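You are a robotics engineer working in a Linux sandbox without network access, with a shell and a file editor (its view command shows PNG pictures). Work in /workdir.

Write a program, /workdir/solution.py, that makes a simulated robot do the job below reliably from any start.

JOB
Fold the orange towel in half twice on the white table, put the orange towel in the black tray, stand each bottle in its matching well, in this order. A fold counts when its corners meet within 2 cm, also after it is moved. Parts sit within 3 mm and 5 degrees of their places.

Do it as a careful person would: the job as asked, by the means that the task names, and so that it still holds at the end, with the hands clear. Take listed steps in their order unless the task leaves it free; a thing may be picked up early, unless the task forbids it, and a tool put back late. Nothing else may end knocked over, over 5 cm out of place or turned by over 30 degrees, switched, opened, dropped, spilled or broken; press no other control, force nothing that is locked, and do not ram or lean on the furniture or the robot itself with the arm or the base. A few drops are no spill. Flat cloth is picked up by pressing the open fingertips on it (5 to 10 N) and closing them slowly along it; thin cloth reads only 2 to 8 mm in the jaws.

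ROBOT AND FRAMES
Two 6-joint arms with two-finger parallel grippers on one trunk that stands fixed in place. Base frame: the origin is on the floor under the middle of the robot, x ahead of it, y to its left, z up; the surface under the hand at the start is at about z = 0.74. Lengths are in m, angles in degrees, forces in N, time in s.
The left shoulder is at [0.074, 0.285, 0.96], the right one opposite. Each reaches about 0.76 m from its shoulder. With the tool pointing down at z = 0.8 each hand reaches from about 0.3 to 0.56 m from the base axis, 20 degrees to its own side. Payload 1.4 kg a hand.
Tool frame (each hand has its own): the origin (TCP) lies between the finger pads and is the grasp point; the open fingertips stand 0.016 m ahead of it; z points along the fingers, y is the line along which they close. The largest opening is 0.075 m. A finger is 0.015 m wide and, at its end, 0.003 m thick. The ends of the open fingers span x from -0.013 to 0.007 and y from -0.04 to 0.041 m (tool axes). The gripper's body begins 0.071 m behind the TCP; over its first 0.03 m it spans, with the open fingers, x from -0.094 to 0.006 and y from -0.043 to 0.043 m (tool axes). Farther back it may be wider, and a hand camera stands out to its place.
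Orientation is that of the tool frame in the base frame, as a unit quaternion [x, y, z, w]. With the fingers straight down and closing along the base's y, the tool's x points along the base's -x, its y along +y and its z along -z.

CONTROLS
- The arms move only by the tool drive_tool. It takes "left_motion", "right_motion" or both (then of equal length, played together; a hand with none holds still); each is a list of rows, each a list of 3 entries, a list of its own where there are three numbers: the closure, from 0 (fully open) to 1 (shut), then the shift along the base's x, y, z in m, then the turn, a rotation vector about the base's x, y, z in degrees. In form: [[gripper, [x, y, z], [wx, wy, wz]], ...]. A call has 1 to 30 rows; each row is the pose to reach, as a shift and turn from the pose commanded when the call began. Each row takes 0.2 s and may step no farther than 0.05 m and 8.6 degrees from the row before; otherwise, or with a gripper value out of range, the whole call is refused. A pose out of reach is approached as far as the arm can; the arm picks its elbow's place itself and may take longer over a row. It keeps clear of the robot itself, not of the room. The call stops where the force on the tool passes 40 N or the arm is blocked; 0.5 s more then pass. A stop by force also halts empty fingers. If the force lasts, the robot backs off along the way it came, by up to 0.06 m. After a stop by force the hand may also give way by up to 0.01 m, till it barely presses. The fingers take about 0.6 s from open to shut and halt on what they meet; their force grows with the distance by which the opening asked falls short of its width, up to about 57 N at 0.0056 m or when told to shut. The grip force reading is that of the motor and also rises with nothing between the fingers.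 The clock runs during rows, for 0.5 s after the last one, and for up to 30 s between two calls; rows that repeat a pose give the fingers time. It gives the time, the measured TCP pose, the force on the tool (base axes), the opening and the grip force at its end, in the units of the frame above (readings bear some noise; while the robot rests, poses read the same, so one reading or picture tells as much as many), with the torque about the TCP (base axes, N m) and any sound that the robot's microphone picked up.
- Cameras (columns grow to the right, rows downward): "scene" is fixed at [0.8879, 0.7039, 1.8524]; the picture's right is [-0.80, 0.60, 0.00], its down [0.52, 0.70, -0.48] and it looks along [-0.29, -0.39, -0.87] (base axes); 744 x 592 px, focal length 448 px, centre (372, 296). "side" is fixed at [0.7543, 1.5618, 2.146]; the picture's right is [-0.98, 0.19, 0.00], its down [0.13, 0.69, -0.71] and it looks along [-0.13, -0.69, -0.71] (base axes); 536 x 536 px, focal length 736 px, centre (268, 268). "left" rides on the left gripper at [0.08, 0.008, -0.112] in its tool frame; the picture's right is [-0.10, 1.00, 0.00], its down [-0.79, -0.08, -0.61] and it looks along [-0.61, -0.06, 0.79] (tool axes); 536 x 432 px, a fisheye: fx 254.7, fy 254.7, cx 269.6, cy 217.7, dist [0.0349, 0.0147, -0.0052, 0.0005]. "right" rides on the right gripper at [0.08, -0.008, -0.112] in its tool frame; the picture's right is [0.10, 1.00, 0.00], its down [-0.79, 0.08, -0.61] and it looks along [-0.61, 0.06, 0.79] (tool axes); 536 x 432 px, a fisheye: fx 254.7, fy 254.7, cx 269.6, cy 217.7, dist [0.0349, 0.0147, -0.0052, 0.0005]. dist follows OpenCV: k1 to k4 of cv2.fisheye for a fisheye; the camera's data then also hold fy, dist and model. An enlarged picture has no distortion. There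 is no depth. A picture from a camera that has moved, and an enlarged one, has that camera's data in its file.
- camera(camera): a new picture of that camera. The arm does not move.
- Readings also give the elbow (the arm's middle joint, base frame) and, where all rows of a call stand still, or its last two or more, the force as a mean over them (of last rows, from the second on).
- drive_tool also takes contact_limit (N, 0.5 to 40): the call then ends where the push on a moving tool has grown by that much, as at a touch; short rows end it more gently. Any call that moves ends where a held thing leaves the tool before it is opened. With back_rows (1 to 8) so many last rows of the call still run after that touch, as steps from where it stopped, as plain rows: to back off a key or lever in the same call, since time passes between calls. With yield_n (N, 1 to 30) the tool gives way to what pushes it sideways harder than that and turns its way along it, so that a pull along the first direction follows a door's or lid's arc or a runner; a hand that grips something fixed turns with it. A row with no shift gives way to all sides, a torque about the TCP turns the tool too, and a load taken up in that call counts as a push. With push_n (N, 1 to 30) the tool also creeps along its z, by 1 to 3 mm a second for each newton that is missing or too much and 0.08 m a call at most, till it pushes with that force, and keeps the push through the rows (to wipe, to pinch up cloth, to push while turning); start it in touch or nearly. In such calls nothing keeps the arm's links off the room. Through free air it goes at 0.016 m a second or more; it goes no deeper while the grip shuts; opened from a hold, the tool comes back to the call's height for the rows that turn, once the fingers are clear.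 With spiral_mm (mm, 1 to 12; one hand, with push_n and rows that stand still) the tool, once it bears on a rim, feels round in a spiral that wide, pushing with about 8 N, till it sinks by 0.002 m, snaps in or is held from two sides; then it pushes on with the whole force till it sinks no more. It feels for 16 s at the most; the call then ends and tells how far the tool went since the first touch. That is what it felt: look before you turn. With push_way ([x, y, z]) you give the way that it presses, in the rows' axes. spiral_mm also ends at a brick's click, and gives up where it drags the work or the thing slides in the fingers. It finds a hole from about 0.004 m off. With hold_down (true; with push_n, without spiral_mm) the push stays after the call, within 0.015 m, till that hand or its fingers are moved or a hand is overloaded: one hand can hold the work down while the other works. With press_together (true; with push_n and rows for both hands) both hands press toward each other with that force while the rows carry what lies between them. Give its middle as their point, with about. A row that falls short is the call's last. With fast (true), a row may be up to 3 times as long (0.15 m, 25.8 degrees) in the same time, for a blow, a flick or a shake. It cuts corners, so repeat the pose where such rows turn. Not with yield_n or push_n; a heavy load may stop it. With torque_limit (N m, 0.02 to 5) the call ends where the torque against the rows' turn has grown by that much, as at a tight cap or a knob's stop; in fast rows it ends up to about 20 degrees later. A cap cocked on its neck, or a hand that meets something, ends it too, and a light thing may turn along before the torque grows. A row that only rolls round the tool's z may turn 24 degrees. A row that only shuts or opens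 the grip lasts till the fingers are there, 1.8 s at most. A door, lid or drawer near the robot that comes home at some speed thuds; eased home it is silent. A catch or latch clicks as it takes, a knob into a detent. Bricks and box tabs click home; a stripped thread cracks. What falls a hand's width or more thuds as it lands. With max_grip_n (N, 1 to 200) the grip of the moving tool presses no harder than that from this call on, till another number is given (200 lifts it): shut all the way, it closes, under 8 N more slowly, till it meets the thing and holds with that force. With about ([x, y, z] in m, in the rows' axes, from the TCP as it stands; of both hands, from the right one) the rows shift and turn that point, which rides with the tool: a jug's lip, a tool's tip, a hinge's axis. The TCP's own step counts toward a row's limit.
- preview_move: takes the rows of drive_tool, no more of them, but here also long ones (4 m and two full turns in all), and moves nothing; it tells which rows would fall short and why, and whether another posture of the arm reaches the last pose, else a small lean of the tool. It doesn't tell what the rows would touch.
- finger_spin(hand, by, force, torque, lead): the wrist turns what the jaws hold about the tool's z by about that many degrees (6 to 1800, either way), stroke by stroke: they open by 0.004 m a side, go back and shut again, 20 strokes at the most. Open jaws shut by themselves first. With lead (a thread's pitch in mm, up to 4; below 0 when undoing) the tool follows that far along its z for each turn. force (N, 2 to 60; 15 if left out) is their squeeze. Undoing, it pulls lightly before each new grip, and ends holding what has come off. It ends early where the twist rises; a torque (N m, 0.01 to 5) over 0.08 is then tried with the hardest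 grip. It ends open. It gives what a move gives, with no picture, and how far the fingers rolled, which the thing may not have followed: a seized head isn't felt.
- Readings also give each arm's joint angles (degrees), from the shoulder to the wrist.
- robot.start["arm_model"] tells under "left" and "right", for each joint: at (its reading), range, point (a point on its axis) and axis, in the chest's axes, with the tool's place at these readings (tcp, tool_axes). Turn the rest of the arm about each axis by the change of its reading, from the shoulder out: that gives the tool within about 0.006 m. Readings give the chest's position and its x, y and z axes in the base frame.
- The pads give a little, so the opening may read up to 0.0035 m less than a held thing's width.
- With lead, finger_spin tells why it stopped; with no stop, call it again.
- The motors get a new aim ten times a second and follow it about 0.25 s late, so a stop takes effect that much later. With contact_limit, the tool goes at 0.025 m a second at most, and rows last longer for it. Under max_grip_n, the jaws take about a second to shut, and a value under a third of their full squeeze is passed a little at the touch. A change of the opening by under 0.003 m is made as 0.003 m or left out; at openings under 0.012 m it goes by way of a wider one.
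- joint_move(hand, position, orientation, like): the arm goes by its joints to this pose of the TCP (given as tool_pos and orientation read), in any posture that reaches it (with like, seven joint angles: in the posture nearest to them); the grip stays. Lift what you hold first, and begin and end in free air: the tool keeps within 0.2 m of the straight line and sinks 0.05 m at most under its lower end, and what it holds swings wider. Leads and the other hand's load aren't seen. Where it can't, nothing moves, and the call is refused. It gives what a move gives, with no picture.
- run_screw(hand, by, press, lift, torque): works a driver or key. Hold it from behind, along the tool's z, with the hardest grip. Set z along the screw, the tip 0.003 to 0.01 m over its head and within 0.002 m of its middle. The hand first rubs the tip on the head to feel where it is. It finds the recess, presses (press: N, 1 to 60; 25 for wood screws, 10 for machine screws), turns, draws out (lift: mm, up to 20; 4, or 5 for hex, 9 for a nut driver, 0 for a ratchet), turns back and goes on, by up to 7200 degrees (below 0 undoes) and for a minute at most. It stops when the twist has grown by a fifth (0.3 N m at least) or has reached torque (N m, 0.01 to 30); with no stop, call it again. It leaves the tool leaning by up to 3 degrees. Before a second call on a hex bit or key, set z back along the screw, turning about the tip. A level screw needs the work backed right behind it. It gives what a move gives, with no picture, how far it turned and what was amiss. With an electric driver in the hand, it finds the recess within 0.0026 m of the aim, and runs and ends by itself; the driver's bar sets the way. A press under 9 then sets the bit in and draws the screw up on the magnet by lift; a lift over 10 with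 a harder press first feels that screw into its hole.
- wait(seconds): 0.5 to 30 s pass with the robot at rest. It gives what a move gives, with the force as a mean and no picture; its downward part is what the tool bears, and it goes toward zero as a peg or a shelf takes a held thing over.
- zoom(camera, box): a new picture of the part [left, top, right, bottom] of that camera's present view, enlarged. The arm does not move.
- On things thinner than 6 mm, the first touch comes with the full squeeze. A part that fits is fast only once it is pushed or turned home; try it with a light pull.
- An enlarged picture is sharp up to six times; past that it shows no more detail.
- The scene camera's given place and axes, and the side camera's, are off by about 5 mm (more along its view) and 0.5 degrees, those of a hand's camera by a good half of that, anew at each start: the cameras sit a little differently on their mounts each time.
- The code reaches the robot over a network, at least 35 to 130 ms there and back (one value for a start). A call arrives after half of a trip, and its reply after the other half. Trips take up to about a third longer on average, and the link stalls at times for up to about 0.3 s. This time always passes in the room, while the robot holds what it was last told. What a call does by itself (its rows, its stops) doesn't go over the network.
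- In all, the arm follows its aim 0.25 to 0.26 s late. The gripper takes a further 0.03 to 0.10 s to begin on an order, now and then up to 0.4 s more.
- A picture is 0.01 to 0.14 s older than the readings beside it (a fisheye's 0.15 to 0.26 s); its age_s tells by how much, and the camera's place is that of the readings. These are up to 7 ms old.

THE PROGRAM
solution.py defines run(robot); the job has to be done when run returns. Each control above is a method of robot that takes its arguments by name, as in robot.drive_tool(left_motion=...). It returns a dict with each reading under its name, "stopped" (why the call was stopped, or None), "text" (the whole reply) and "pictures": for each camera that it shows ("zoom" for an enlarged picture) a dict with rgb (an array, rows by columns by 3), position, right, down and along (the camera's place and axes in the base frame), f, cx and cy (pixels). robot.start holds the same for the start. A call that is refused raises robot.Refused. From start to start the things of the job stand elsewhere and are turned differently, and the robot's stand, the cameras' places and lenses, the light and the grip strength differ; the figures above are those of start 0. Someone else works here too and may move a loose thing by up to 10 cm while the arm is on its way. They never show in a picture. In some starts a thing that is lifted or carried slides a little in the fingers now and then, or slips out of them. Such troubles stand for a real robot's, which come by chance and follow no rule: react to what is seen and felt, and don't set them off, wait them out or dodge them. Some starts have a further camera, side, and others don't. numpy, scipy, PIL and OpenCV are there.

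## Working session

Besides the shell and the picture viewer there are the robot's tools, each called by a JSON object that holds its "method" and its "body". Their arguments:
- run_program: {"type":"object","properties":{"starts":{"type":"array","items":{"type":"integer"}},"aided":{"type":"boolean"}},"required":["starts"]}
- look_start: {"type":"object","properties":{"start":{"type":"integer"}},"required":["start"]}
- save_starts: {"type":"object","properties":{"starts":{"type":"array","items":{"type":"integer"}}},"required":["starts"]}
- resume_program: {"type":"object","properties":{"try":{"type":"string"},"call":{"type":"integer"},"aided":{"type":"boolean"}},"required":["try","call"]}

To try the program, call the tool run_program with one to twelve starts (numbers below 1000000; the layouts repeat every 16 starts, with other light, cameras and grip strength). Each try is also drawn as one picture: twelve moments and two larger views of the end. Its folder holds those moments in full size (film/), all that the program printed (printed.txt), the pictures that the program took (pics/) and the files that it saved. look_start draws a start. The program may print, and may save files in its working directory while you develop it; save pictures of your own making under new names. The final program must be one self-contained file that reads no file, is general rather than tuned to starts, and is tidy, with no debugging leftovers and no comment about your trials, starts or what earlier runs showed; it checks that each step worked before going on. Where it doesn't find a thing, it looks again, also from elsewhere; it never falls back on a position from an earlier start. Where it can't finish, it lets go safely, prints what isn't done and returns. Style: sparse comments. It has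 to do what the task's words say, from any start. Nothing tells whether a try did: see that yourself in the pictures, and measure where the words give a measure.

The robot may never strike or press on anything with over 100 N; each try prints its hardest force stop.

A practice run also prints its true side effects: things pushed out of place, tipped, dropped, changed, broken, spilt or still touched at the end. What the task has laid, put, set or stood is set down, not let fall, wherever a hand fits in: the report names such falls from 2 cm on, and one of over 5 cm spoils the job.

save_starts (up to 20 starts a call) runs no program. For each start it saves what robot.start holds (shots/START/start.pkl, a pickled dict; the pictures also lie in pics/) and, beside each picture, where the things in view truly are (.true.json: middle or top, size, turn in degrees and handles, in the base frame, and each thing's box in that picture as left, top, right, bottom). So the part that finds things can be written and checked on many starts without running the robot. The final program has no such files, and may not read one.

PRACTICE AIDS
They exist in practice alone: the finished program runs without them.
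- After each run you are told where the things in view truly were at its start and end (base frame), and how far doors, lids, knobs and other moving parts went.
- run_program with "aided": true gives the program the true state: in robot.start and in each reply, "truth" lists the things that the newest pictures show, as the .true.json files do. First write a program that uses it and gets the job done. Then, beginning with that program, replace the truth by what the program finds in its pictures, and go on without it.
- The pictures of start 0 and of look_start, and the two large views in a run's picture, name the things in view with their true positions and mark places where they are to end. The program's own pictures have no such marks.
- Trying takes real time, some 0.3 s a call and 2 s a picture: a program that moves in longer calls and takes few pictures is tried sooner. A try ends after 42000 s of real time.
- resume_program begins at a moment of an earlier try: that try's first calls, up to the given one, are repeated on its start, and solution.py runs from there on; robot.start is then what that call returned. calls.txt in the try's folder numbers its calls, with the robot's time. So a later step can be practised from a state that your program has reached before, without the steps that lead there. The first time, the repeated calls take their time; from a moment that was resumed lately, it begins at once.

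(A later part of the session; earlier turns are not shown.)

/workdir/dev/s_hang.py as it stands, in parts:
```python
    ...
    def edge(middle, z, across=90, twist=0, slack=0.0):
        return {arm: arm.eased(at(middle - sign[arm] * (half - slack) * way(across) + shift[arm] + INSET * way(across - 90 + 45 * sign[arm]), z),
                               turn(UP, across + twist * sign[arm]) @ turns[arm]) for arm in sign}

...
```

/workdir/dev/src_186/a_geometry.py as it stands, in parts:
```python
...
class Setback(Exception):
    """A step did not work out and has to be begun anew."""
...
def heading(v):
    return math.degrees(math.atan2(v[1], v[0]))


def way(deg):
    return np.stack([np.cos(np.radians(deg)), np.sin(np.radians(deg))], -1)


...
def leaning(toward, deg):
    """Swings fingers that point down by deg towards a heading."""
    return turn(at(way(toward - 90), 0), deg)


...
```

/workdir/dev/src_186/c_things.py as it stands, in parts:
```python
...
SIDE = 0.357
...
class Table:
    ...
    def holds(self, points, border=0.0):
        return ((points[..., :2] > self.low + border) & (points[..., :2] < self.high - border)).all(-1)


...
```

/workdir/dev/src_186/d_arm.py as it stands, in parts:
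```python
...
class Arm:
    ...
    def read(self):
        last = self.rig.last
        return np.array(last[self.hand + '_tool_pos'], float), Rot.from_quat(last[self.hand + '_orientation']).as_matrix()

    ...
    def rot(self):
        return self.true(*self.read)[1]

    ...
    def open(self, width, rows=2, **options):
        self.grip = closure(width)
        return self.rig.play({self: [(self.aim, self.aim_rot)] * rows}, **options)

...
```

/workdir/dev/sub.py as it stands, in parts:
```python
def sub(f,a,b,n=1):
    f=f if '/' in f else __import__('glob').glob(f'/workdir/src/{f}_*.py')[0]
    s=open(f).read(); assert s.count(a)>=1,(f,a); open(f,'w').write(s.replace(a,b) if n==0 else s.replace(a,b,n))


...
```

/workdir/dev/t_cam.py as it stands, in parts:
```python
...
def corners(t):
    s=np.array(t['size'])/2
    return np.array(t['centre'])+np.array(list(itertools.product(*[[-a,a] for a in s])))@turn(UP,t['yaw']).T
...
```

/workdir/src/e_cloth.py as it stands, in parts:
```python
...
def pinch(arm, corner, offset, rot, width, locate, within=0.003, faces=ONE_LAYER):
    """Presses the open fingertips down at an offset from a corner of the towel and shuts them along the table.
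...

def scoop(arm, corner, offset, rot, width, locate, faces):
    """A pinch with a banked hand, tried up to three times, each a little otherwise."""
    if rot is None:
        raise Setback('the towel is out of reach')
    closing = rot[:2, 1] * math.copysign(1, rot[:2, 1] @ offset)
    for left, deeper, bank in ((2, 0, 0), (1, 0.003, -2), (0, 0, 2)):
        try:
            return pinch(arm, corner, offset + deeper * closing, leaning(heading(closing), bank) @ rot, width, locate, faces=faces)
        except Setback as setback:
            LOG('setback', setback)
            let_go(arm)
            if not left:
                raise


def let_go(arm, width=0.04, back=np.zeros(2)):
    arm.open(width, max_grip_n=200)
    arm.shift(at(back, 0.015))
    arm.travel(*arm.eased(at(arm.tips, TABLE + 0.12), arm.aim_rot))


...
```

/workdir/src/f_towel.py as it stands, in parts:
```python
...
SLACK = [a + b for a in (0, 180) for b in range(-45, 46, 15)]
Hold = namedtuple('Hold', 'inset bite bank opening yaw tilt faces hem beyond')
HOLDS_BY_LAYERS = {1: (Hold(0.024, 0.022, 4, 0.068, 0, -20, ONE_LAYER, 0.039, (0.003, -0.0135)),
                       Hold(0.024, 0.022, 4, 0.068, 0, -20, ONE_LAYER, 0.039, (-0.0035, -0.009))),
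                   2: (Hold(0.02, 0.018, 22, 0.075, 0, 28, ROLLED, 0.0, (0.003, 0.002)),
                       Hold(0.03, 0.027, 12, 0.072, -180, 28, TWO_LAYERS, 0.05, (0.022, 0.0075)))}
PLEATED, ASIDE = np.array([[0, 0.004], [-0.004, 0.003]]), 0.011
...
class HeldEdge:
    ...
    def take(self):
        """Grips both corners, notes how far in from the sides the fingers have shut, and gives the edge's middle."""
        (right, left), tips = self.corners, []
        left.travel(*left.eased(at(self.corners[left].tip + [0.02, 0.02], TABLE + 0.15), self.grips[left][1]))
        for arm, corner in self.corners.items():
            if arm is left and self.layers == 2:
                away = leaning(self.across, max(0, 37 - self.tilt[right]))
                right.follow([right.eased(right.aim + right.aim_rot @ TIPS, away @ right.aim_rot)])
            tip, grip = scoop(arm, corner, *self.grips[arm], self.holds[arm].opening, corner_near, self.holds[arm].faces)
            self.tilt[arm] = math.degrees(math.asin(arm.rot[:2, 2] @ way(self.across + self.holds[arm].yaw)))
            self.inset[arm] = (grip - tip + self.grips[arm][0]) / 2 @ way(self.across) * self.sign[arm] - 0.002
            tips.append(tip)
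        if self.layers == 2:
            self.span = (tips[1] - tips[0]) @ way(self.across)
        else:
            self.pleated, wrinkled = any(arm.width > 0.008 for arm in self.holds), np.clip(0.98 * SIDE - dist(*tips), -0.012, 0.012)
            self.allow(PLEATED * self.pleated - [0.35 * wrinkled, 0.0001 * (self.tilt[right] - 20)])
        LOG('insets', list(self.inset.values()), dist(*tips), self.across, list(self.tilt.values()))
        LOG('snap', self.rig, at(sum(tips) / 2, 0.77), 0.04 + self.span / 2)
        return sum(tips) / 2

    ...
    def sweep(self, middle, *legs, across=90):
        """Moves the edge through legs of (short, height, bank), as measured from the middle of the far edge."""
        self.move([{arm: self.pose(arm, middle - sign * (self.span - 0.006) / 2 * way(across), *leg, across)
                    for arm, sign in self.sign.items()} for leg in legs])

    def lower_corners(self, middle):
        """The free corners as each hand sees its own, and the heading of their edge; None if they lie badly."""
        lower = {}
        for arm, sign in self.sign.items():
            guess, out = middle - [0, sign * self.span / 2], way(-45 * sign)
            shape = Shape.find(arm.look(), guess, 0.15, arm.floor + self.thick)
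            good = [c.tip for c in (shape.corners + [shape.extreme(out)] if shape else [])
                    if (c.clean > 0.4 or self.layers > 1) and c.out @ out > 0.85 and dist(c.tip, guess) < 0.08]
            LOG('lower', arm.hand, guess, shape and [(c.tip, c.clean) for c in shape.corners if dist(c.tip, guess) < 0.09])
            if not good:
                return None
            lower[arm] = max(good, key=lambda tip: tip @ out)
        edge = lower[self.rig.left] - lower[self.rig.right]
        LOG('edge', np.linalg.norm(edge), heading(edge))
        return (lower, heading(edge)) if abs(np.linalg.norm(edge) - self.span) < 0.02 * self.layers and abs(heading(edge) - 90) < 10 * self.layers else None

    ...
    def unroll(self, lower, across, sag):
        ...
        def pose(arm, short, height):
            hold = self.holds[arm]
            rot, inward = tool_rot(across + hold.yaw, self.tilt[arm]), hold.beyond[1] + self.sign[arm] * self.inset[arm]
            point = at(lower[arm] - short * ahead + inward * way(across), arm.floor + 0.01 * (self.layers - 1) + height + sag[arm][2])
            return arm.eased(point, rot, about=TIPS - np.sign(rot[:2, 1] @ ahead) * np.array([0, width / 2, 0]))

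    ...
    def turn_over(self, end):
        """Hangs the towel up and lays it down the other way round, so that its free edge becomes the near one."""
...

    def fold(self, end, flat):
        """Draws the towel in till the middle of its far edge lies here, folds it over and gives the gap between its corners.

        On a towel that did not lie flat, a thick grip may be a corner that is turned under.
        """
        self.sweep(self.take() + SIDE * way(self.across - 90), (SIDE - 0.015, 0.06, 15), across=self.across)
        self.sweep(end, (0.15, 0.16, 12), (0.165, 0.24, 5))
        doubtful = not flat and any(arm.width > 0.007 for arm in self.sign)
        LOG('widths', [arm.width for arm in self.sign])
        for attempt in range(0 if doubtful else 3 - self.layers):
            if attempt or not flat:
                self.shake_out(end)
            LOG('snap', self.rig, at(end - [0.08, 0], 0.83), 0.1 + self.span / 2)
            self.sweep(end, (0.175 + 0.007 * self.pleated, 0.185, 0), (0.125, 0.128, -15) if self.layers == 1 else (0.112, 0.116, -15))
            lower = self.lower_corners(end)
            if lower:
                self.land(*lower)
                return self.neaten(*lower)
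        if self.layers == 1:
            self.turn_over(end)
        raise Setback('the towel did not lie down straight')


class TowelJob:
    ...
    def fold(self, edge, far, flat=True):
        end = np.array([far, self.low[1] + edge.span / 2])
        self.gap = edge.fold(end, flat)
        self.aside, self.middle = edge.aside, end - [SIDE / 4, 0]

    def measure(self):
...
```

View /tmp/m.png

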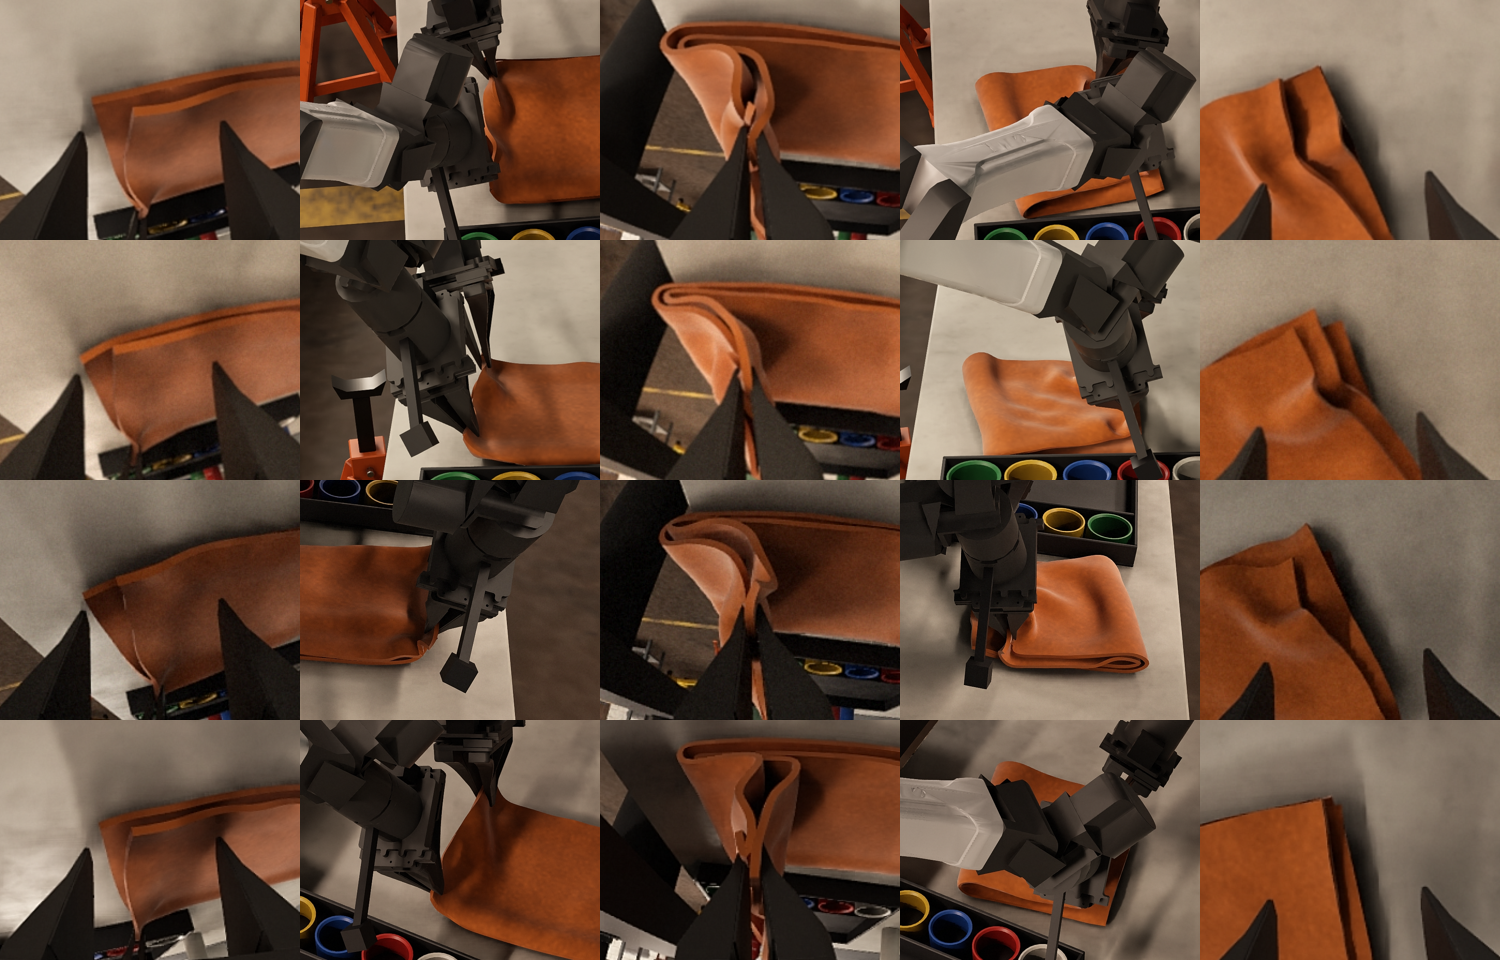

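```bash
cd /workdir; python3 - <<'E'
exec(open('dev/sub.py').read())
sub('e', '''def scoop(arm, corner, offset, rot, width, locate, faces):
    """A pinch with a banked hand, tried up to three times, each a little otherwise."""''', '''def scoop(arm, corner, offset, rot, width, locate, faces, ample=0.0):
    """A pinch with a banked hand, tried up to three times, each a little otherwise, till it holds an ample thickness."""''')
sub('e', '''            return pinch(arm, corner, offset + deeper * closing, leaning(heading(closing), bank) @ rot, width, locate, faces=faces)
''', '''            held = pinch(arm, corner, offset + deeper * closing, leaning(heading(closing), bank) @ rot, width, locate, faces=faces)
            if arm.width > ample or not left:
                return held
            let_go(arm)
''')
sub('f', "'inset bite bank opening yaw tilt faces hem beyond'", "'inset bite bank opening yaw tilt faces ample hem beyond'")
s=open('src/f_towel.py').read()
s=s.replace("ONE_LAYER, 0.039","ONE_LAYER, 0.0, 0.039").replace("ROLLED, 0.0, (","ROLLED, 0.0, 0.0, (").replace("TWO_LAYERS, 0.05,","TWO_LAYERS, 0.0053, 0.05,")
open('src/f_towel.py','w').write(s)
sub('f', '''            tip, grip = scoop(arm, corner, *self.grips[arm], self.holds[arm].opening, corner_near, self.holds[arm].faces)
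            self.tilt[arm] = math.degrees(math.asin(arm.rot[:2, 2] @ way(self.across + self.holds[arm].yaw)))
''', '''            hold = self.holds[arm]
            tip, grip = scoop(arm, corner, *self.grips[arm], hold.opening, corner_near, hold.faces, hold.ample)
            self.tilt[arm] = math.degrees(math.asin(arm.rot[:2, 2] @ way(self.across + hold.yaw)))
''')
sub('f', '''    def fold(self, end, flat):
        """Draws the towel in till the middle of its far edge lies here, folds it over and gives the gap between its corners.

        On a towel that did not lie flat, a thick grip may be a corner that is turned under.
        """
        self.sweep(self.take() + SIDE * way(self.across - 90), (SIDE - 0.015, 0.06, 15), across=self.across)
        self.sweep(end, (0.15, 0.16, 12), (0.165, 0.24, 5))
''', '''    def draw_in(self, end):
        """Lifts the edge and draws the towel along till the middle of its far edge lies here."""
        self.sweep(self.take() + SIDE * way(self.across - 90), (SIDE - 0.015, 0.06, 15), across=self.across)
        self.sweep(end, (0.15, 0.16, 12), (0.165, 0.24, 5))

    def fold(self, end, flat):
        """Folds the towel over and gives the gap between its corners; None if it does not lie straight.

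        On a towel that did not lie flat, a thick grip may be a corner that is turned under.
        """
''')
sub('f', '''        if self.layers == 1:
            self.turn_over(end)
        raise Setback('the towel did not lie down straight')
''', '''        return None
''')
sub('f', '''        end = np.array([far, self.low[1] + edge.span / 2])
        self.gap = edge.fold(end, flat)
        self.aside, self.middle = edge.aside, end - [SIDE / 4, 0]
''', '''        """Makes a fold. An open towel that will not lie straight is turned over, and back again at the next attempt."""
        end = np.array([far, self.low[1] + edge.span / 2])
        edge.draw_in(end)
        gap = None if self.face_down else edge.fold(end, flat)
        if gap is None:
            if edge.layers == 1:
                edge.turn_over(end)
                self.face_down = not self.face_down
            raise Setback('the towel did not lie down straight')
        self.gap, self.aside, self.middle = gap, edge.aside, end - [SIDE / 4, 0]
''')
E
sed -n '/^class TowelJob/,/def survey/p' src/f_towel.py | tail -6; sed -n '/stage take2/,/insets/p' runs/193_start428/log.txt | cut -c1-120; grep -c . runs/193_start428/calls.txt; tail -1 runs/193_start428/log.txt
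```

```text
        self.low = np.array([max(self.brink + 0.04, 0.325), tray.middle[1] + TRAY_HALF[1] + 0.05])
        self.least = np.array([max(self.brink + 0.01, 0.26), self.low[1] - 0.035])
        self.middle, self.folds, self.doubled, self.hoists, self.loose = self.low + SIDE / 2, 0, False, 0, 45
        self.gap, self.aside, self.pulls, self.stubborn = 0.0, ASIDE, 0, False

    def survey(self, half=0.2):
[250 p55] stage take2
[255 p56] hover right [0.3411 0.3941]
[259 p57] touch right floor 0.7502 miss [ 1.6 -1.9] False (-2.9000 -5.3000 8.5000)
[260 p57] shut right [ 6.7 14.   9.3] (-1.6000 -1.4000 4.6000)
[261 p57] held right 0.0036
[266 p58] hover left [-16.9 -13.8]
[270 p59] touch left floor 0.7398 miss [-3.4  5.6] False (-3.4000 0.4000 10.7000)
[275 p60] touch left floor 0.7404 miss [1.6 0.6] False (-2.1000 1.0000 8.7000)
[276 p60] shut left [ 7.1 -1.7  6.3] (-0.7000 0.7000 6.5000)
[277 p60] held left 0.0048
[277 p60] insets (0.0250 0.0288) 0.1661 89.2136 (27.8142 28.2167)
370
[370 p88] end 560.0000
```

```bash
cd /workdir && ls src dev | head -100 && cat dev/mk.sh && wc -l src/*.py
```

```text
dev:
all.sh
b.sh
base.py
batch.sh
c1.py
c2.py
c3.py
cal_views.pkl
crop.py
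dbg.py
dbg2.py
e1.py
e10.py
e11.py
e12.py
e13.py
e14.py
e15.py
e16.py
e2.py
e3.py
e4.py
e5.py
e6.py
e7.py
e8.py
e9.py
f1.py
f10.py
f11.py
f12.py
f13.py
f14.py
f15.py
f16.py
f17.py
f18.py
f19.py
f2.py
f20.py
f21.py
f22.py
f23.py
f24.py
f25.py
f26.py
f27.py
f28.py
f3.py
f4.py
f5.py
f6.py
f7.py
f8.py
f9.py
f_towel_drawout.py
final_174.py
final_185.py
final_186.py
fl.py
heaps.py
heaps2.py
last.py
last.sh
lg.sh
mk.sh
mo.py
mont.py
off.py
old_f_towel_045.py
p.py
pl.py
pulls.py
pv.py
pw.py
q.py
r.sh
s2.py
s_b2.py
s_bite.py
s_bot.py
s_d2.py
s_d3.py
s_d4.py
s_dr.py
s_f1.py
s_f2.py
s_f3.py
s_f4.py
s_fa.py
s_fb.py
s_fl.py
s_fl0.py
s_g2.py
s_h1.py
s_hang.py
s_hg.py
s_in.py
s_ir.py
#!/bin/bash
# mk.sh [stage] : dev build (with dev/s_STAGE.py as entry) ; mk.sh final : the program without logging
cd /workdir
if [ "$1" = final ]; then
  cat src/[a-h]_*.py | grep -v '^ *LOG(' > solution.py
else
  cat src/[a-h]_*.py dev/dbg2.py > solution.py
  [ -n "$1" ] && cat dev/s_$1.py >> solution.py
fi
python3 dev/undef.py solution.py && python3 -m py_compile solution.py && rm -rf __pycache__ && wc -l solution.py
    95 src/a_geometry.py
   130 src/b_view.py
   245 src/c_things.py
   306 src/d_arm.py
   278 src/e_cloth.py
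   569 src/f_towel.py
   411 src/g_bottles.py
    58 src/h_run.py
  2092 total
```

```bash
cd /workdir && cat src/f_towel.py
```

```text
PATIENCE, MOST_PULLS = 10, 70
SLACK = [a + b for a in (0, 180) for b in range(-45, 46, 15)]
Hold = namedtuple('Hold', 'inset bite bank opening yaw tilt faces ample hem beyond')
HOLDS_BY_LAYERS = {1: (Hold(0.024, 0.022, 4, 0.068, 0, -20, ONE_LAYER, 0.0, 0.039, (0.003, -0.0135)),
                       Hold(0.024, 0.022, 4, 0.068, 0, -20, ONE_LAYER, 0.0, 0.039, (-0.0035, -0.009))),
                   2: (Hold(0.02, 0.018, 22, 0.075, 0, 28, ROLLED, 0.0, 0.0, (0.003, 0.002)),
                       Hold(0.03, 0.027, 12, 0.072, -180, 28, TWO_LAYERS, 0.0053, 0.05, (0.022, 0.0075)))}
PLEATED, ASIDE = np.array([[0, 0.004], [-0.004, 0.003]]), 0.011


def carry(rig, paths, step):
    arrived = rig.together(paths, step)
    if any(arm.width < 0.001 for arm in paths):
        raise Setback('the towel left the fingers')
    if not arrived:
        raise Setback('the arms were held up')


class HeldEdge:
    """The near edge of the towel, held by its two corners and folded away from the robot.

    A loose corner is pinched up into a hem, which uses up some of its length (more if it is pleated) and springs open when let go.
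    The first fold is laid a little to one side, as its outer layer loses length in the second.
    """

    def __init__(self, rig, tray, right, left, layers):
        self.rig, self.tray, self.layers, self.corners = rig, tray, layers, {rig.right: right, rig.left: left}
        self.sign, self.holds = {rig.right: 1, rig.left: -1}, dict(zip(self.corners, HOLDS_BY_LAYERS[layers]))
        self.across, self.thick = heading(left.tip - right.tip), 0.005 * layers - 0.001
        self.span, self.pleated, self.aside, self.inset, self.tilt, self.grips = SIDE / layers, False, ASIDE, {}, {}, {}
        for arm, hold in self.holds.items():
            offset = hold.bite * way(self.across - 90) + self.sign[arm] * hold.inset * way(self.across)
            self.grips[arm] = offset, grip_rot(arm, self.corners[arm].tip + offset, self.across + hold.yaw, (0, -10, 10),
                                               leaning(self.across - 90, hold.bank), hold.tilt)
        self.reachable = all(rot is not None for _, rot in self.grips.values())

    def allow(self, shifts):
        """Shifts the places where the right and the left corner are to land, ahead and to the left."""
        self.holds = {arm: hold._replace(beyond=hold.beyond + by) for (arm, hold), by in zip(self.holds.items(), np.broadcast_to(shifts, (2, 2)))}

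    def take(self):
        """Grips both corners, notes how far in from the sides the fingers have shut, and gives the edge's middle."""
        (right, left), tips = self.corners, []
        left.travel(*left.eased(at(self.corners[left].tip + [0.02, 0.02], TABLE + 0.15), self.grips[left][1]))
        for arm, corner in self.corners.items():
            if arm is left and self.layers == 2:
                away = leaning(self.across, max(0, 37 - self.tilt[right]))
                right.follow([right.eased(right.aim + right.aim_rot @ TIPS, away @ right.aim_rot)])
            hold = self.holds[arm]
            tip, grip = scoop(arm, corner, *self.grips[arm], hold.opening, corner_near, hold.faces, hold.ample)
            self.tilt[arm] = math.degrees(math.asin(arm.rot[:2, 2] @ way(self.across + hold.yaw)))
            self.inset[arm] = (grip - tip + self.grips[arm][0]) / 2 @ way(self.across) * self.sign[arm] - 0.002
            tips.append(tip)
        if self.layers == 2:
            self.span = (tips[1] - tips[0]) @ way(self.across)
        else:
            self.pleated, wrinkled = any(arm.width > 0.008 for arm in self.holds), np.clip(0.98 * SIDE - dist(*tips), -0.012, 0.012)
            self.allow(PLEATED * self.pleated - [0.35 * wrinkled, 0.0001 * (self.tilt[right] - 20)])
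        LOG('insets', list(self.inset.values()), dist(*tips), self.across, list(self.tilt.values()))
        LOG('snap', self.rig, at(sum(tips) / 2, 0.77), 0.04 + self.span / 2)
        return sum(tips) / 2

    def banked(self, arm, point, bank, across):
        """The hand's pose at a point, leaning back and aside no farther than keeps its camera above the tray."""
        for less in range(0, 25, 2):
            rot = leaning(across - 90, bank + less) @ tool_rot(across + self.holds[arm].yaw, self.tilt[arm] - less)
            pos, rot = arm.eased(point, rot)
            if (pos + rot @ CAMERA)[2] > arm.floor + RIM + 0.026:
                break
        return pos, rot

    def pose(self, arm, lower, short, height, bank, across):
        """The pose that holds a corner so far short of its lower one, and so high."""
        hold, ahead = self.holds[arm], way(across - 90)
        flap = at((SIDE / 2 - short) * ahead, height)
        point = at(lower - SIDE / 2 * ahead + self.sign[arm] * self.inset[arm] * way(across), arm.floor) + flap - hold.hem * unit(flap)
        return self.banked(arm, point, bank, across)

    def move(self, legs, step=0.03):
        carry(self.rig, {arm: [leg[arm] for leg in legs] for arm in self.sign}, step)

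    def sweep(self, middle, *legs, across=90):
        """Moves the edge through legs of (short, height, bank), as measured from the middle of the far edge."""
        self.move([{arm: self.pose(arm, middle - sign * (self.span - 0.006) / 2 * way(across), *leg, across)
                    for arm, sign in self.sign.items()} for leg in legs])

    def lower_corners(self, middle):
        """The free corners as each hand sees its own, and the heading of their edge; None if they lie badly."""
        lower = {}
        for arm, sign in self.sign.items():
            guess, out = middle - [0, sign * self.span / 2], way(-45 * sign)
            shape = Shape.find(arm.look(), guess, 0.15, arm.floor + self.thick)
            good = [c.tip for c in (shape.corners + [shape.extreme(out)] if shape else [])
                    if (c.clean > 0.4 or self.layers > 1) and c.out @ out > 0.85 and dist(c.tip, guess) < 0.08]
            LOG('lower', arm.hand, guess, shape and [(c.tip, c.clean) for c in shape.corners if dist(c.tip, guess) < 0.09])
            if not good:
                return None
            lower[arm] = max(good, key=lambda tip: tip @ out)
        edge = lower[self.rig.left] - lower[self.rig.right]
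        LOG('edge', np.linalg.norm(edge), heading(edge))
        return (lower, heading(edge)) if abs(np.linalg.norm(edge) - self.span) < 0.02 * self.layers and abs(heading(edge) - 90) < 10 * self.layers else None

    def land(self, lower, across):
        """Sets the held corners down on the free ones, along a path that brings the fold no farther than its place."""
        sag, ahead = {arm: np.zeros(3) for arm in lower}, way(across - 90)

        def over(short, height):
            slack = np.array([0, max(0, self.span - dist(*lower.values()))]) / 2
            return {arm: self.pose(arm, tip + (self.holds[arm].beyond - self.sign[arm] * slack) @ way([across - 90, across]) + sag[arm][:2],
                                   short, height + 1.5 * self.thick + sag[arm][2], -30, across) for arm, tip in lower.items()}

        for legs in ([(0.085, 0.104)], [(0.064, 0.099), (0.043, 0.069), (0.03, 0.044)]):
            self.move([over(*leg) for leg in legs], 0.015)
            sag = {arm: arm.aim - arm.pos for arm in lower}
        for arm, sign in self.sign.items():
            view = self.tray.hide_wells(arm.look()) if arm is self.rig.right else arm.look()
            seen = corner_near(view, lower[arm], way(across - 90 - 45 * sign), arm.floor + self.holds[arm].faces, 0.025)
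            LOG('lower', arm.hand, None if seen is None else 1000 * (seen - lower[arm]), 1000 * (arm.aim - arm.pos))
            lower[arm] = lower[arm] if seen is None else seen
        self.move([over(0.019, 0.024), over(0.011, 0.012)], 0.01)
        LOG('tips', [(1000 * (arm.tips - at(tip, arm.floor)), round(arm.width, 4), round(math.degrees(math.asin(arm.rot[:2, 2] @ ahead))), round(self.tilt[arm])) for arm, tip in lower.items()])
        LOG('snap', self.rig, at(sum(lower.values()) / 2 - 0.08 * ahead, 0.77), 0.05 + self.span / 2)
        self.unroll({arm: tip + sag[arm][:2] for arm, tip in lower.items() if self.holds[arm].hem}, across, sag)
        for arm in lower:
            if not self.holds[arm].hem:
                arm.open(0.018 + self.thick, 4)
                arm.follow([arm.eased(arm.aim + at(out * ahead, rise), arm.aim_rot, about=np.zeros(3))
                            for out, rise in ((0.019, 0.012), (0.026, 0.06))], 0.02)
        LOG('snap', self.rig, at(sum(lower.values()) / 2 - 0.08 * ahead, 0.77), 0.05 + self.span / 2)

    def unroll(self, lower, across, sag):
        """Lets go so that the nearer finger flips the hem open."""
        ahead, width = way(across - 90), 0.04

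        def pose(arm, short, height):
            hold = self.holds[arm]
            rot, inward = tool_rot(across + hold.yaw, self.tilt[arm]), hold.beyond[1] + self.sign[arm] * self.inset[arm]
            point = at(lower[arm] - short * ahead + inward * way(across), arm.floor + 0.01 * (self.layers - 1) + height + sag[arm][2])
            return arm.eased(point, rot, about=TIPS - np.sign(rot[:2, 1] @ ahead) * np.array([0, width / 2, 0]))

        for arm in lower:
            arm.grip = np.linspace(1, closure(width), 6)
        self.rig.play({arm: arm.steps([pose(arm, 0.066, 0.018)], count=4) + [pose(arm, 0.066, 0.018)] * 3 for arm in lower}, max_grip_n=200)
        legs = (0.058, 0.019), (0.043, 0.026), (0.025, 0.031), (0.005, 0.031), (0.0, 0.06)
        self.rig.together({arm: [pose(arm, *leg) for leg in legs] for arm in lower}, 0.01)

    def stroking(self, arm, tip, short, height, bank, across):
        point = at(tip + np.array([-short, 0.02 * self.sign[arm]]) @ way([across - 90, across]), arm.floor + height)
        return self.banked(arm, point, bank, across)

    def smooth(self, corners, across):
        """Strokes out the kinks that the fingers have left in the corners."""
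        top = 2 * self.thick
        legs = [(0.045, top + 0.06), (0.045, top + 0.01), (0.012, top + 0.005)] + [(0.012, top / 2 - 0.012)] * 2 + [(0.012, top + 0.1)]
        for arm in corners:
            arm.grip = 1.0
        self.rig.together({arm: [self.stroking(arm, tip, *leg, 0, across) for leg in legs] for arm, tip in corners.items()}, 0.015)

    def iron(self, corners, across):
        """Runs the shut fingers close over the top layer and out to its corners, which opens a hem."""
        top = 2 * LAYER + 0.004
        for arm in reversed(corners):
            arm.travel(*self.stroking(arm, corners[arm], 0.125, top + 0.05, -25, across), 0)
        for legs in ([(0.115, 0.02)], [(0.11, 0), (0.035, 0), (0.015, 0.006), (0, 0.012), (0, 0.1)]):
            sag = {arm: arm.aim - arm.pos for arm in corners}
            self.rig.together({arm: [self.stroking(arm, tip + sag[arm][:2], short, top + rise + sag[arm][2], -25, across) for short, rise in legs]
                               for arm, tip in corners.items()}, 0.008)

    def neaten(self, corners, across):
        """Smooths the corners, works on the top layer while it falls short, and gives what it still lacks."""
        self.smooth(corners, across)
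        for left in (2, 1, 0):
            self.rig.right.park()
            if self.layers == 2:
                return square_up(self.rig.left, corners[self.rig.left], across)
            gap = 0.0
            for arm, sign in self.sign.items():
                corners[arm], short = ledges(self.rig.left, corners[arm], way([across - 90, across - 90 - 90 * sign]), 2)
                gap, self.aside = max(gap, short[0]), short[1]
            if gap < 0.013 or not left:
                return gap
            self.iron(corners, across)

    def shake_out(self, end):
        """Hangs the towel up and lays it down again, brushing the table so that the far edge trails."""
        self.sweep(end, (0.03, 0.28, 0), (-0.07, 0.385, 0))
        self.rig.wait()
        LOG('snap', self.rig, at(end, 0.93), 0.28)
        LOG('hands', [1000 * arm.tips for arm in self.sign])
        self.sweep(end, (-0.05, 0.352, 0), (0.025, 0.338, 0), (0.06, 0.3, 0), (0.11, 0.25, 0), (0.165, 0.24, 5))

    def turn_over(self, end):
        """Hangs the towel up and lays it down the other way round, so that its free edge becomes the near one."""
        self.sweep(end, (0.11, 0.28, 0), (0.15, 0.385, 0))
        self.rig.wait()
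        LOG('snap', self.rig, at(end - [0.12, 0], 0.93), 0.28)
        self.sweep(end, (0.14, 0.352, 0), (0.06, 0.338, 0), (0.025, 0.3, 0), (-0.015, 0.25, 0), (-0.09, 0.14, 0), (-0.14, 0.03, 10))
        LOG('snap', self.rig, at(end, 0.77), 0.28)
        for arm in self.sign:
            let_go(arm)

    def draw_in(self, end):
        """Lifts the edge and draws the towel along till the middle of its far edge lies here."""
        self.sweep(self.take() + SIDE * way(self.across - 90), (SIDE - 0.015, 0.06, 15), across=self.across)
        self.sweep(end, (0.15, 0.16, 12), (0.165, 0.24, 5))

    def fold(self, end, flat):
        """Folds the towel over and gives the gap between its corners; None if it does not lie straight.

        On a towel that did not lie flat, a thick grip may be a corner that is turned under.
        """
        doubtful = not flat and any(arm.width > 0.007 for arm in self.sign)
        LOG('widths', [arm.width for arm in self.sign])
        for attempt in range(0 if doubtful else 3 - self.layers):
            if attempt or not flat:
                self.shake_out(end)
            LOG('snap', self.rig, at(end - [0.08, 0], 0.83), 0.1 + self.span / 2)
            self.sweep(end, (0.175 + 0.007 * self.pleated, 0.185, 0), (0.125, 0.128, -15) if self.layers == 1 else (0.112, 0.116, -15))
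            lower = self.lower_corners(end)
            if lower:
                self.land(*lower)
                return self.neaten(*lower)
        return None


class TowelJob:
    """Spreads the towel beside the tray, folds it twice and lays it in the tray."""

    def __init__(self, rig, tray):
        self.rig, self.tray, self.table = rig, tray, Table(tray)
        self.brink = self.table.low[0] + 0.025
        self.low = np.array([max(self.brink + 0.04, 0.325), tray.middle[1] + TRAY_HALF[1] + 0.05])
        self.least = np.array([max(self.brink + 0.01, 0.26), self.low[1] - 0.035])
        self.middle, self.folds, self.doubled, self.hoists, self.loose = self.low + SIDE / 2, 0, False, 0, 45
        self.gap, self.aside, self.pulls, self.stubborn = 0.0, ASIDE, 0, False

    def survey(self, half=0.2):
        """Looks at the towel from above; again if it was seen only in part or at a slant, or not at all."""
        shape, points = None, self.middle + box_rim(np.array([half, half]), 3)
        for shift in ([0, 0], [0.15, 0], [0, 0.2], [0, -0.25], [0.2, 0.2]):
            view, first = self.rig.left.overlook(at(points, TABLE)), shape is None
            seen = Shape.find(view, points.mean(0), table=self.table)
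            shape = seen if first or seen and seen.hidden.mean() < shape.hidden.mean() + 0.02 else shape
< truncated lines 244-322 >
...p_near, 0.007) if corner.clean > 0.6 and not misses else (0.03 + 0.01 * min(misses, 3), 0.07, None, 1)
        pinch(self.rig.left, corner, -corner.out * inset, rot, *how)
        return rot, inset

    def drag(self, corner, goal, misses):
        arm, (rot, inset) = self.rig.left, self.grab(corner, misses)
        yaw = heading(-rot[:, 0])
        spin = np.clip(wrap(heading(goal - self.low - SIDE / 2) - heading(corner.out)), -45, 45)
        spin = wrap(np.clip(wrap(yaw + spin - arm.radial(goal)), -90, 90) + arm.radial(goal) - yaw)
        start, end = arm.tips[:2], goal - way(heading(corner.out) + spin) * inset
        path = [arm.eased(at(start + (end - start) * t, arm.floor + 0.03), turn(UP, spin * t) @ rot) for t in (0.25, 0.5, 0.75, 1)]
        arm.follow(path + [arm.eased(at(end, arm.floor + 0.012), path[-1][1])], 0.03)
        let_go(arm)

    def untuck(self, shape, name):
        """Lifts an edge beyond a corner that is turned under, so that this falls out, and sets it down with the corner trailing."""
        arm, opposite, ends = self.rig.left, shape.neighbour(name, 2), [shape.neighbour(name, k) for k in (1, 3)]
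        missing = sum(ends) - opposite
        gone = shape.nearest(missing) - missing
        for end in sorted(ends, key=lambda end: -unit(end - missing) @ gone):
            back = unit(end - missing)
            hang = float(np.clip(2 * gone @ back + 0.025, 0.08, 0.095))
            edge = Corner(shape.nearest(missing + (hang + 0.02) * back), unit(end - opposite), 0.0, 180.0)
            rot = self.tip_rot(edge)
            if rot is not None:
                break
        LOG('pull', (0.0, 'untuck', edge, missing))
        grip = pinch(arm, edge, -0.018 * edge.out, rot, 0.055, None, 1)[1]
        legs = (-0.2, 0.1, 0.5), (-0.5, 0.3, 1.1), (-0.5, 0.3, 1.1), (-0.3, 0.42, 0.8), (0, 0.53, 0.5), (0.22, 0.6, 0.17)
        arm.follow([arm.eased(at(grip + hang * (far * back - inward * edge.out), arm.floor + hang * height), rot) for far, inward, height in legs], 0.02)
        LOG('snap', self.rig, at(grip, 0.78), 0.17)
        let_go(arm)
        corner = self.survey().corner(heading(0.6 * edge.out - back))
        LOG('pull', (0.0, 'freed', corner, missing))
        self.drag(corner._replace(clean=1.0), self.within_reach(missing + 0.03 * unit(missing - opposite)), 0)

    def hoist(self, shape, misses):
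        """Hangs the towel from a corner, so that its layers fall apart, and lays it down trailing."""
        corners = [shape.corner(out) for out in np.roll((45, 315, 135, 225), -self.hoists)]
        corners = [corner for corner in corners if self.tip_rot(corner) is not None] + [Corner(shape.middle, way(0), 0.0, 180.0)]
        corner = max(corners, key=lambda corner: corner.clean > 0.6)
        LOG('pull', (0.0, 'hoist', corner, self.low))
        arm, rot, legs = self.rig.left, self.grab(corner, misses)[0], [(0.12, 0.2, 0.3), (0.25, 0.27, 0.47), (0.25, 0.27, 0.47)]
        self.hoists += 1
        carry(self.rig, {arm: [arm.eased(at(self.low + leg[:2], TABLE + leg[2]), rot) for leg in legs]}, 0.035)
        LOG('snap', self.rig, at(self.low + [0.25, 0.27], 0.98), 0.3)
        legs = [(0.23, 0.26, 0.39), (0.16, 0.2, 0.27), (0.08, 0.12, 0.13), (0.03, 0.06, 0.035), (0.02, 0.05, 0.015)]
        arm.follow([arm.eased(at(self.low + leg[:2], arm.floor + leg[2]), rot) for leg in legs], 0.03)
        let_go(arm)
        self.middle, self.doubled = self.low + 0.18, False

    @staticmethod
    def tucked(streak):
        """The corner that has stayed short of its place through these pulls and shapes, though drawn taut twice, or None."""
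        short = {name: min((sum(max(shape.lack(name, k), 0) for k in (1, 2, 3)) for _, shape in streak), default=0) for name in DIAGONALS}
        name = max(short, key=short.get)
        taut = sum(wrap(DIAGONALS.get(pull, 0) - DIAGONALS[name], 180) == 0 for pull, _ in streak)
        return name if short[name] > 0.055 and taut > 1 else None

    def spread(self):
        pulled, streak, misses, rumpled = [], [], 0, 0
        while self.pulls < MOST_PULLS:
            self.pulls += 1
            shape = self.survey(0.21 if pulled or self.hoists else 0.15)
            if not misses:
                streak = streak + [(pulled and pulled[-1] or 'C', shape)] if shape.area > 0.75 * SIDE ** 2 and not shape.flat else []
            rumpled = (rumpled + 1) * (shape.area < 0.72 * SIDE ** 2)
            tucked = self.tucked(streak)
            self.stubborn |= bool(tucked) or self.pulls > PATIENCE
            if self.ready(shape):
                return shape
            name, corner, goal = self.next_pull(shape, pulled)
            try:
                if self.doubled or rumpled > 9:
                    self.hoist(shape, misses)
                    pulled, rumpled = [], 0
                elif tucked:
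                    pulled, streak = pulled + ['C'], []
                    self.untuck(shape, tucked)
                else:
                    self.drag(corner, goal, misses)
                    pulled.append(name)
                misses = 0
            except Setback as setback:
                LOG('setback', setback)
                let_go(self.rig.left)
                pulled, misses = pulled + [name] * (misses > 0), misses + 1
        raise Setback('the towel would not lie flat')

    def fold_across(self):
        shape = self.spread()
        LOG('stage', 'fold1', shape.flat)
        self.fold(HeldEdge(self.rig, self.tray, shape.quad['NR'], shape.quad['NL'], 1), max(self.brink + 0.17, 0.42), shape.flat)

    def fold(self, edge, far, flat=True):
        """Makes a fold. An open towel that will not lie straight is turned over, and back again at the next attempt."""
        end = np.array([far, self.low[1] + edge.span / 2])
        edge.draw_in(end)
        gap = None if self.face_down else edge.fold(end, flat)
        if gap is None:
            if edge.layers == 1:
                edge.turn_over(end)
                self.face_down = not self.face_down
            raise Setback('the towel did not lie down straight')
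        self.gap, self.aside, self.middle = gap, edge.aside, end - [SIDE / 4, 0]

    def measure(self):
        """The outline and its rectangle, if the towel lies as it should after the folds so far."""
        shape = self.survey(SIDE / self.folds / 3 + 0.05)
        box, full = shape.oblong()
        size = sorted([dist(box[0], box[1]), dist(box[0], box[3])])
        self.along = wrap(heading(max(box[1] - box[0], box[3] - box[0], key=np.linalg.norm)) + 45, 180) - 45
        LOG('oblong', size, full, heading(box[1] - box[0]))
        LOG('snap', self.rig, at(shape.middle, 0.75), SIDE / self.folds * 0.65)
        whole = [full > 0.8 and abs(size[0] - SIDE / 2) < 0.035 and abs(size[1] - long) < 0.025 + long / 12 for long in (SIDE, SIDE / 2)]
        if not whole[self.folds - 1]:
            self.folds, self.doubled = whole[0] + 2 * whole[1], not any(whole) and shape.area < 0.65 * SIDE ** 2
            raise Setback('the fold came out crooked')
        return shape, box

    def slide(self, arm, start, goal, spin, yaws=range(-120, 121, 10)):
        """Presses the open fingers on the middle of the folded towel and moves it along, turning it by spin."""
        yaw = min(yaws, key=lambda a: max(abs(a - arm.radial(start)), abs(a + spin - arm.radial(goal(1)))))
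        pose = lambda xy, z, share: arm.eased(at(xy, z), tool_rot(yaw + spin * share), 22)
        arm.travel(*pose(start, TABLE + 0.06, 0), MAX_OPEN)
        sag = (arm.aim - arm.pos)[:2]
        arm.follow([pose(start + sag, z, 0) for z in (TABLE + 0.035, TABLE - 0.006)], 0.008)
        LOG('press', 1000 * (arm.tips - at(start, TABLE)), rig_force(arm))
        shares = np.linspace(0, 1, 5 + int(abs(spin) / 6))[1:]
        arm.follow([pose(start + (goal(t) - start) * min(1, 2 * t) + sag, TABLE - 0.006, t) for t in shares], 0.015)
        arm.shift(UP * 0.06)
        self.middle = goal(1)

    def swivel(self, box):
        """Turns the strip till it points away from the robot."""
        along = self.along
        goal = lambda t: np.array([0.355 + SIDE / 2, self.low[1] + np.abs(way(along * (1 - t))) @ [SIDE / 4, SIDE / 2 + 0.02]])
        self.slide(self.rig.left, box.mean(0), goal, -along - np.clip(along / 4, -9, 9), along + np.array([-270, -90, 90, 270]))

    def fold_along(self):
        for _ in range(4):
            shape, box = self.measure()
            across = heading(box[1] - box[0])
            if dist(box[0], box[1]) < dist(box[0], box[3]) and abs(across - 90) < 15 and box[:2, 0].min() > 0.32:
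                edge = HeldEdge(self.rig, self.tray, shape.extreme(way(across + 135)), shape.extreme(way(across + 45)), 2)
                if edge.reachable:
                    LOG('stage', 'take2')
                    edge.allow(np.clip(self.aside - ASIDE, -0.007, 0.007) * np.array([-0.2, 0.6]))
                    return self.fold(edge, max(self.brink + 0.15, 0.41))
            self.swivel(box)
        raise Setback('the strip could not be turned')

    def line_up(self, place):
        """Brings the folded towel to a place with its last fold towards the tray, and gives the middle of that fold.

        It is turned close by, where the hand stands upright and both fingers bear on it.
        """
        wanted, pivot = heading(self.tray.rot[:, 0]) + 135, np.array([max(self.brink + 0.14, 0.37), self.low[1] + 0.115])
        for left in range(6, -1, -1):
            shape, box = self.measure()
            LOG('order')
            middle = box.mean(0)
            self.loose = heading(max(box - middle, key=lambda v: v @ way(self.loose)))
            spin = wrap(wanted - self.loose)
            LOG('loose', self.loose, spin)
            if abs(spin) < 8 and dist(middle, place) < 0.02 or not left:
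                return Corner(shape.nearest(box[[0, 3]].mean(0)), unit(box[0] - box[1]), 0.0, 180.0)
            goal = pivot if abs(spin) > 25 else place + 0.006 * unit(place - middle)
            step = spin / math.ceil(abs(spin) / 115 + 1e-6)
            self.slide(self.rig.left, middle, lambda t: goal, step + np.clip(step / 4, -9, 9))
            self.loose += 0.9 * step

    def stow(self):
        """Takes the towel by its last fold and draws it low over the wells into the tray.

        The hand grips banked and then rights itself: the slack that this gives the upper layers keeps them from shifting.
        """
        arm, edge = self.rig.right, self.line_up(self.tray.place(0.005, TRAY_HALF[1] + 0.06 + SIDE / 4)[:2])
        self.rig.left.park()
        self.tray = find_tray(arm, self.tray)
        inward, into, offset = heading(-edge.out), heading(self.tray.rot[:, 1]), -0.024 * edge.out
        rot = grip_rot(arm, edge.tip + offset, inward - 90, bank=leaning(inward, 33), least=0)
        start = (at(scoop(arm, edge, offset, rot, MAX_OPEN, edge_near, ROLLED + 0.003)[1], 0) - self.tray.middle) @ self.tray.rot[:, 1]
        pose = lambda y, z, bank: arm.eased(at(self.tray.place(0.005, y), arm.floor + z), leaning(into, bank) @ tool_rot(into - 90))
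        end, high = BAY - SIDE / 4 + 0.026, 0.075 + 0.015 * ramp(arm.width, 0.01, 0.014)
        LOG('snap', self.rig, at(arm.tips[:2] + [0, 0.06], 0.76), 0.14)
        carry(self.rig, {arm: [pose(start - 0.005, 0.035, 10), pose(0.18, high, -10), pose(0.125, high + 0.004, -20), pose(0.07, 0.07, -20)]}, 0.02)
        LOG('bank', round(math.degrees(math.asin(arm.rot[1, 2]))), round(1000 * (arm.tips[2] - TABLE)))
        LOG('snap', self.rig, at(arm.tips[:2] + [0, 0.06], 0.78), 0.16)
        self.middle = self.tray.middle[:2]
        carry(self.rig, {arm: [pose(0.04, 0.05, -27), pose(0, 0.03, -33), pose(-0.05, 0.022, -35), pose(end, 0.02, -35), pose(end, 0.014, -5)]}, 0.02)
        LOG('snap', self.rig, at(arm.tips[:2] + [0, 0.06], 0.76), 0.16)
        arm.grip = np.linspace(1, closure(0.045), 6)
        arm.follow([pose(end, 0.014, -5)] * 7 + [pose(end - 0.004, 0.035, 0), pose(end - 0.004, 0.08, 0), pose(end + 0.02, 0.16, 0)], 0.015, max_grip_n=200)

    def settle(self):
        """Checks that the towel lies within the tray's walls, slides it there if it does not, and checks its corners again."""
        arm = self.rig.right
        for left in (2, 1, 0):
            self.tray = find_tray(arm, self.tray)
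            shape, bay = Shape.find(arm.look(), self.tray.middle, 0.35, TABLE + RIM, self.table), self.tray.place(0, BAY)[:2]
            LOG('snap', self.rig, self.tray.place(0, BAY), 0.16)
            if shape is None or self.tray.gap(shape.middle) > 0.03:
                self.folds, self.middle = 2, self.low + SIDE / 2 if shape is None else shape.middle
                raise Setback('the towel is not in the tray')
            local = (shape.rim - bay) @ self.tray.rot[:2, :2]
            LOG('stowed', 1000 * local.min(0), 1000 * local.max(0), shape.area / SIDE ** 2, shape.oblong()[1])
            if (np.abs(local) < BAY_HALF + 0.008).all():
                across = heading(-self.tray.rot[:, 0])
                self.gap = square_up(arm, shape.extreme(way(across - 45)).tip, across)
                return
            start = bay + np.clip(shape.middle - bay, -0.06, 0.06)
            if left:
                self.slide(arm, start, lambda t: start + bay - shape.middle, 0)
        raise Setback('the towel hangs out of the tray')

    def lay_off(self):
        """Frees both hands after a setback; what they still hold is drawn out along the table, not dropped."""
        rig = self.rig
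        for arm in (rig.right, rig.left):
            if arm.grip < 0.9 or arm.width < 0.001:
                let_go(arm)
                arm.park()
        homes = {rig.right: self.low, rig.left: self.low + [0, SIDE / (1 + self.folds)]}
        holding = [arm for arm in homes if arm.grip > 0.9]
        if holding and self.folds < 2:
            legs = [(0.2, 0.3), (0.17, 0.17), (0, 0.06), (0, 0.015)] if max(arm.pos[2] for arm in holding) > TABLE + 0.1 else [(0, 0.015)]
            rig.together({arm: [arm.eased(at(homes[arm] + [x, 0], arm.floor + z), arm.aim_rot) for x, z in legs] for arm in holding})
        for arm in holding:
            arm.follow([(arm.aim + UP * (arm.floor + 0.02 + RIM * (self.tray.gap(arm.tips) < 0.02) - arm.tips[2]), arm.aim_rot)], 0.02)
            let_go(arm)
            arm.park()

    def work(self):
        """Folds and stows the towel, going back a step where one has failed; tells whether it lies in the tray."""
        for _ in range(9):
            try:
                for self.folds, step in list(enumerate((self.fold_across, self.fold_along, self.stow, self.settle)))[self.folds:]:
                    LOG('stage', step.__name__)
                    step()
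                return True
            except Setback as setback:
                LOG('setback', setback)
                self.lay_off()
                if self.folds == 2 and self.tray.gap(self.middle) < 0.03:
                    self.folds = 3
        return False
```

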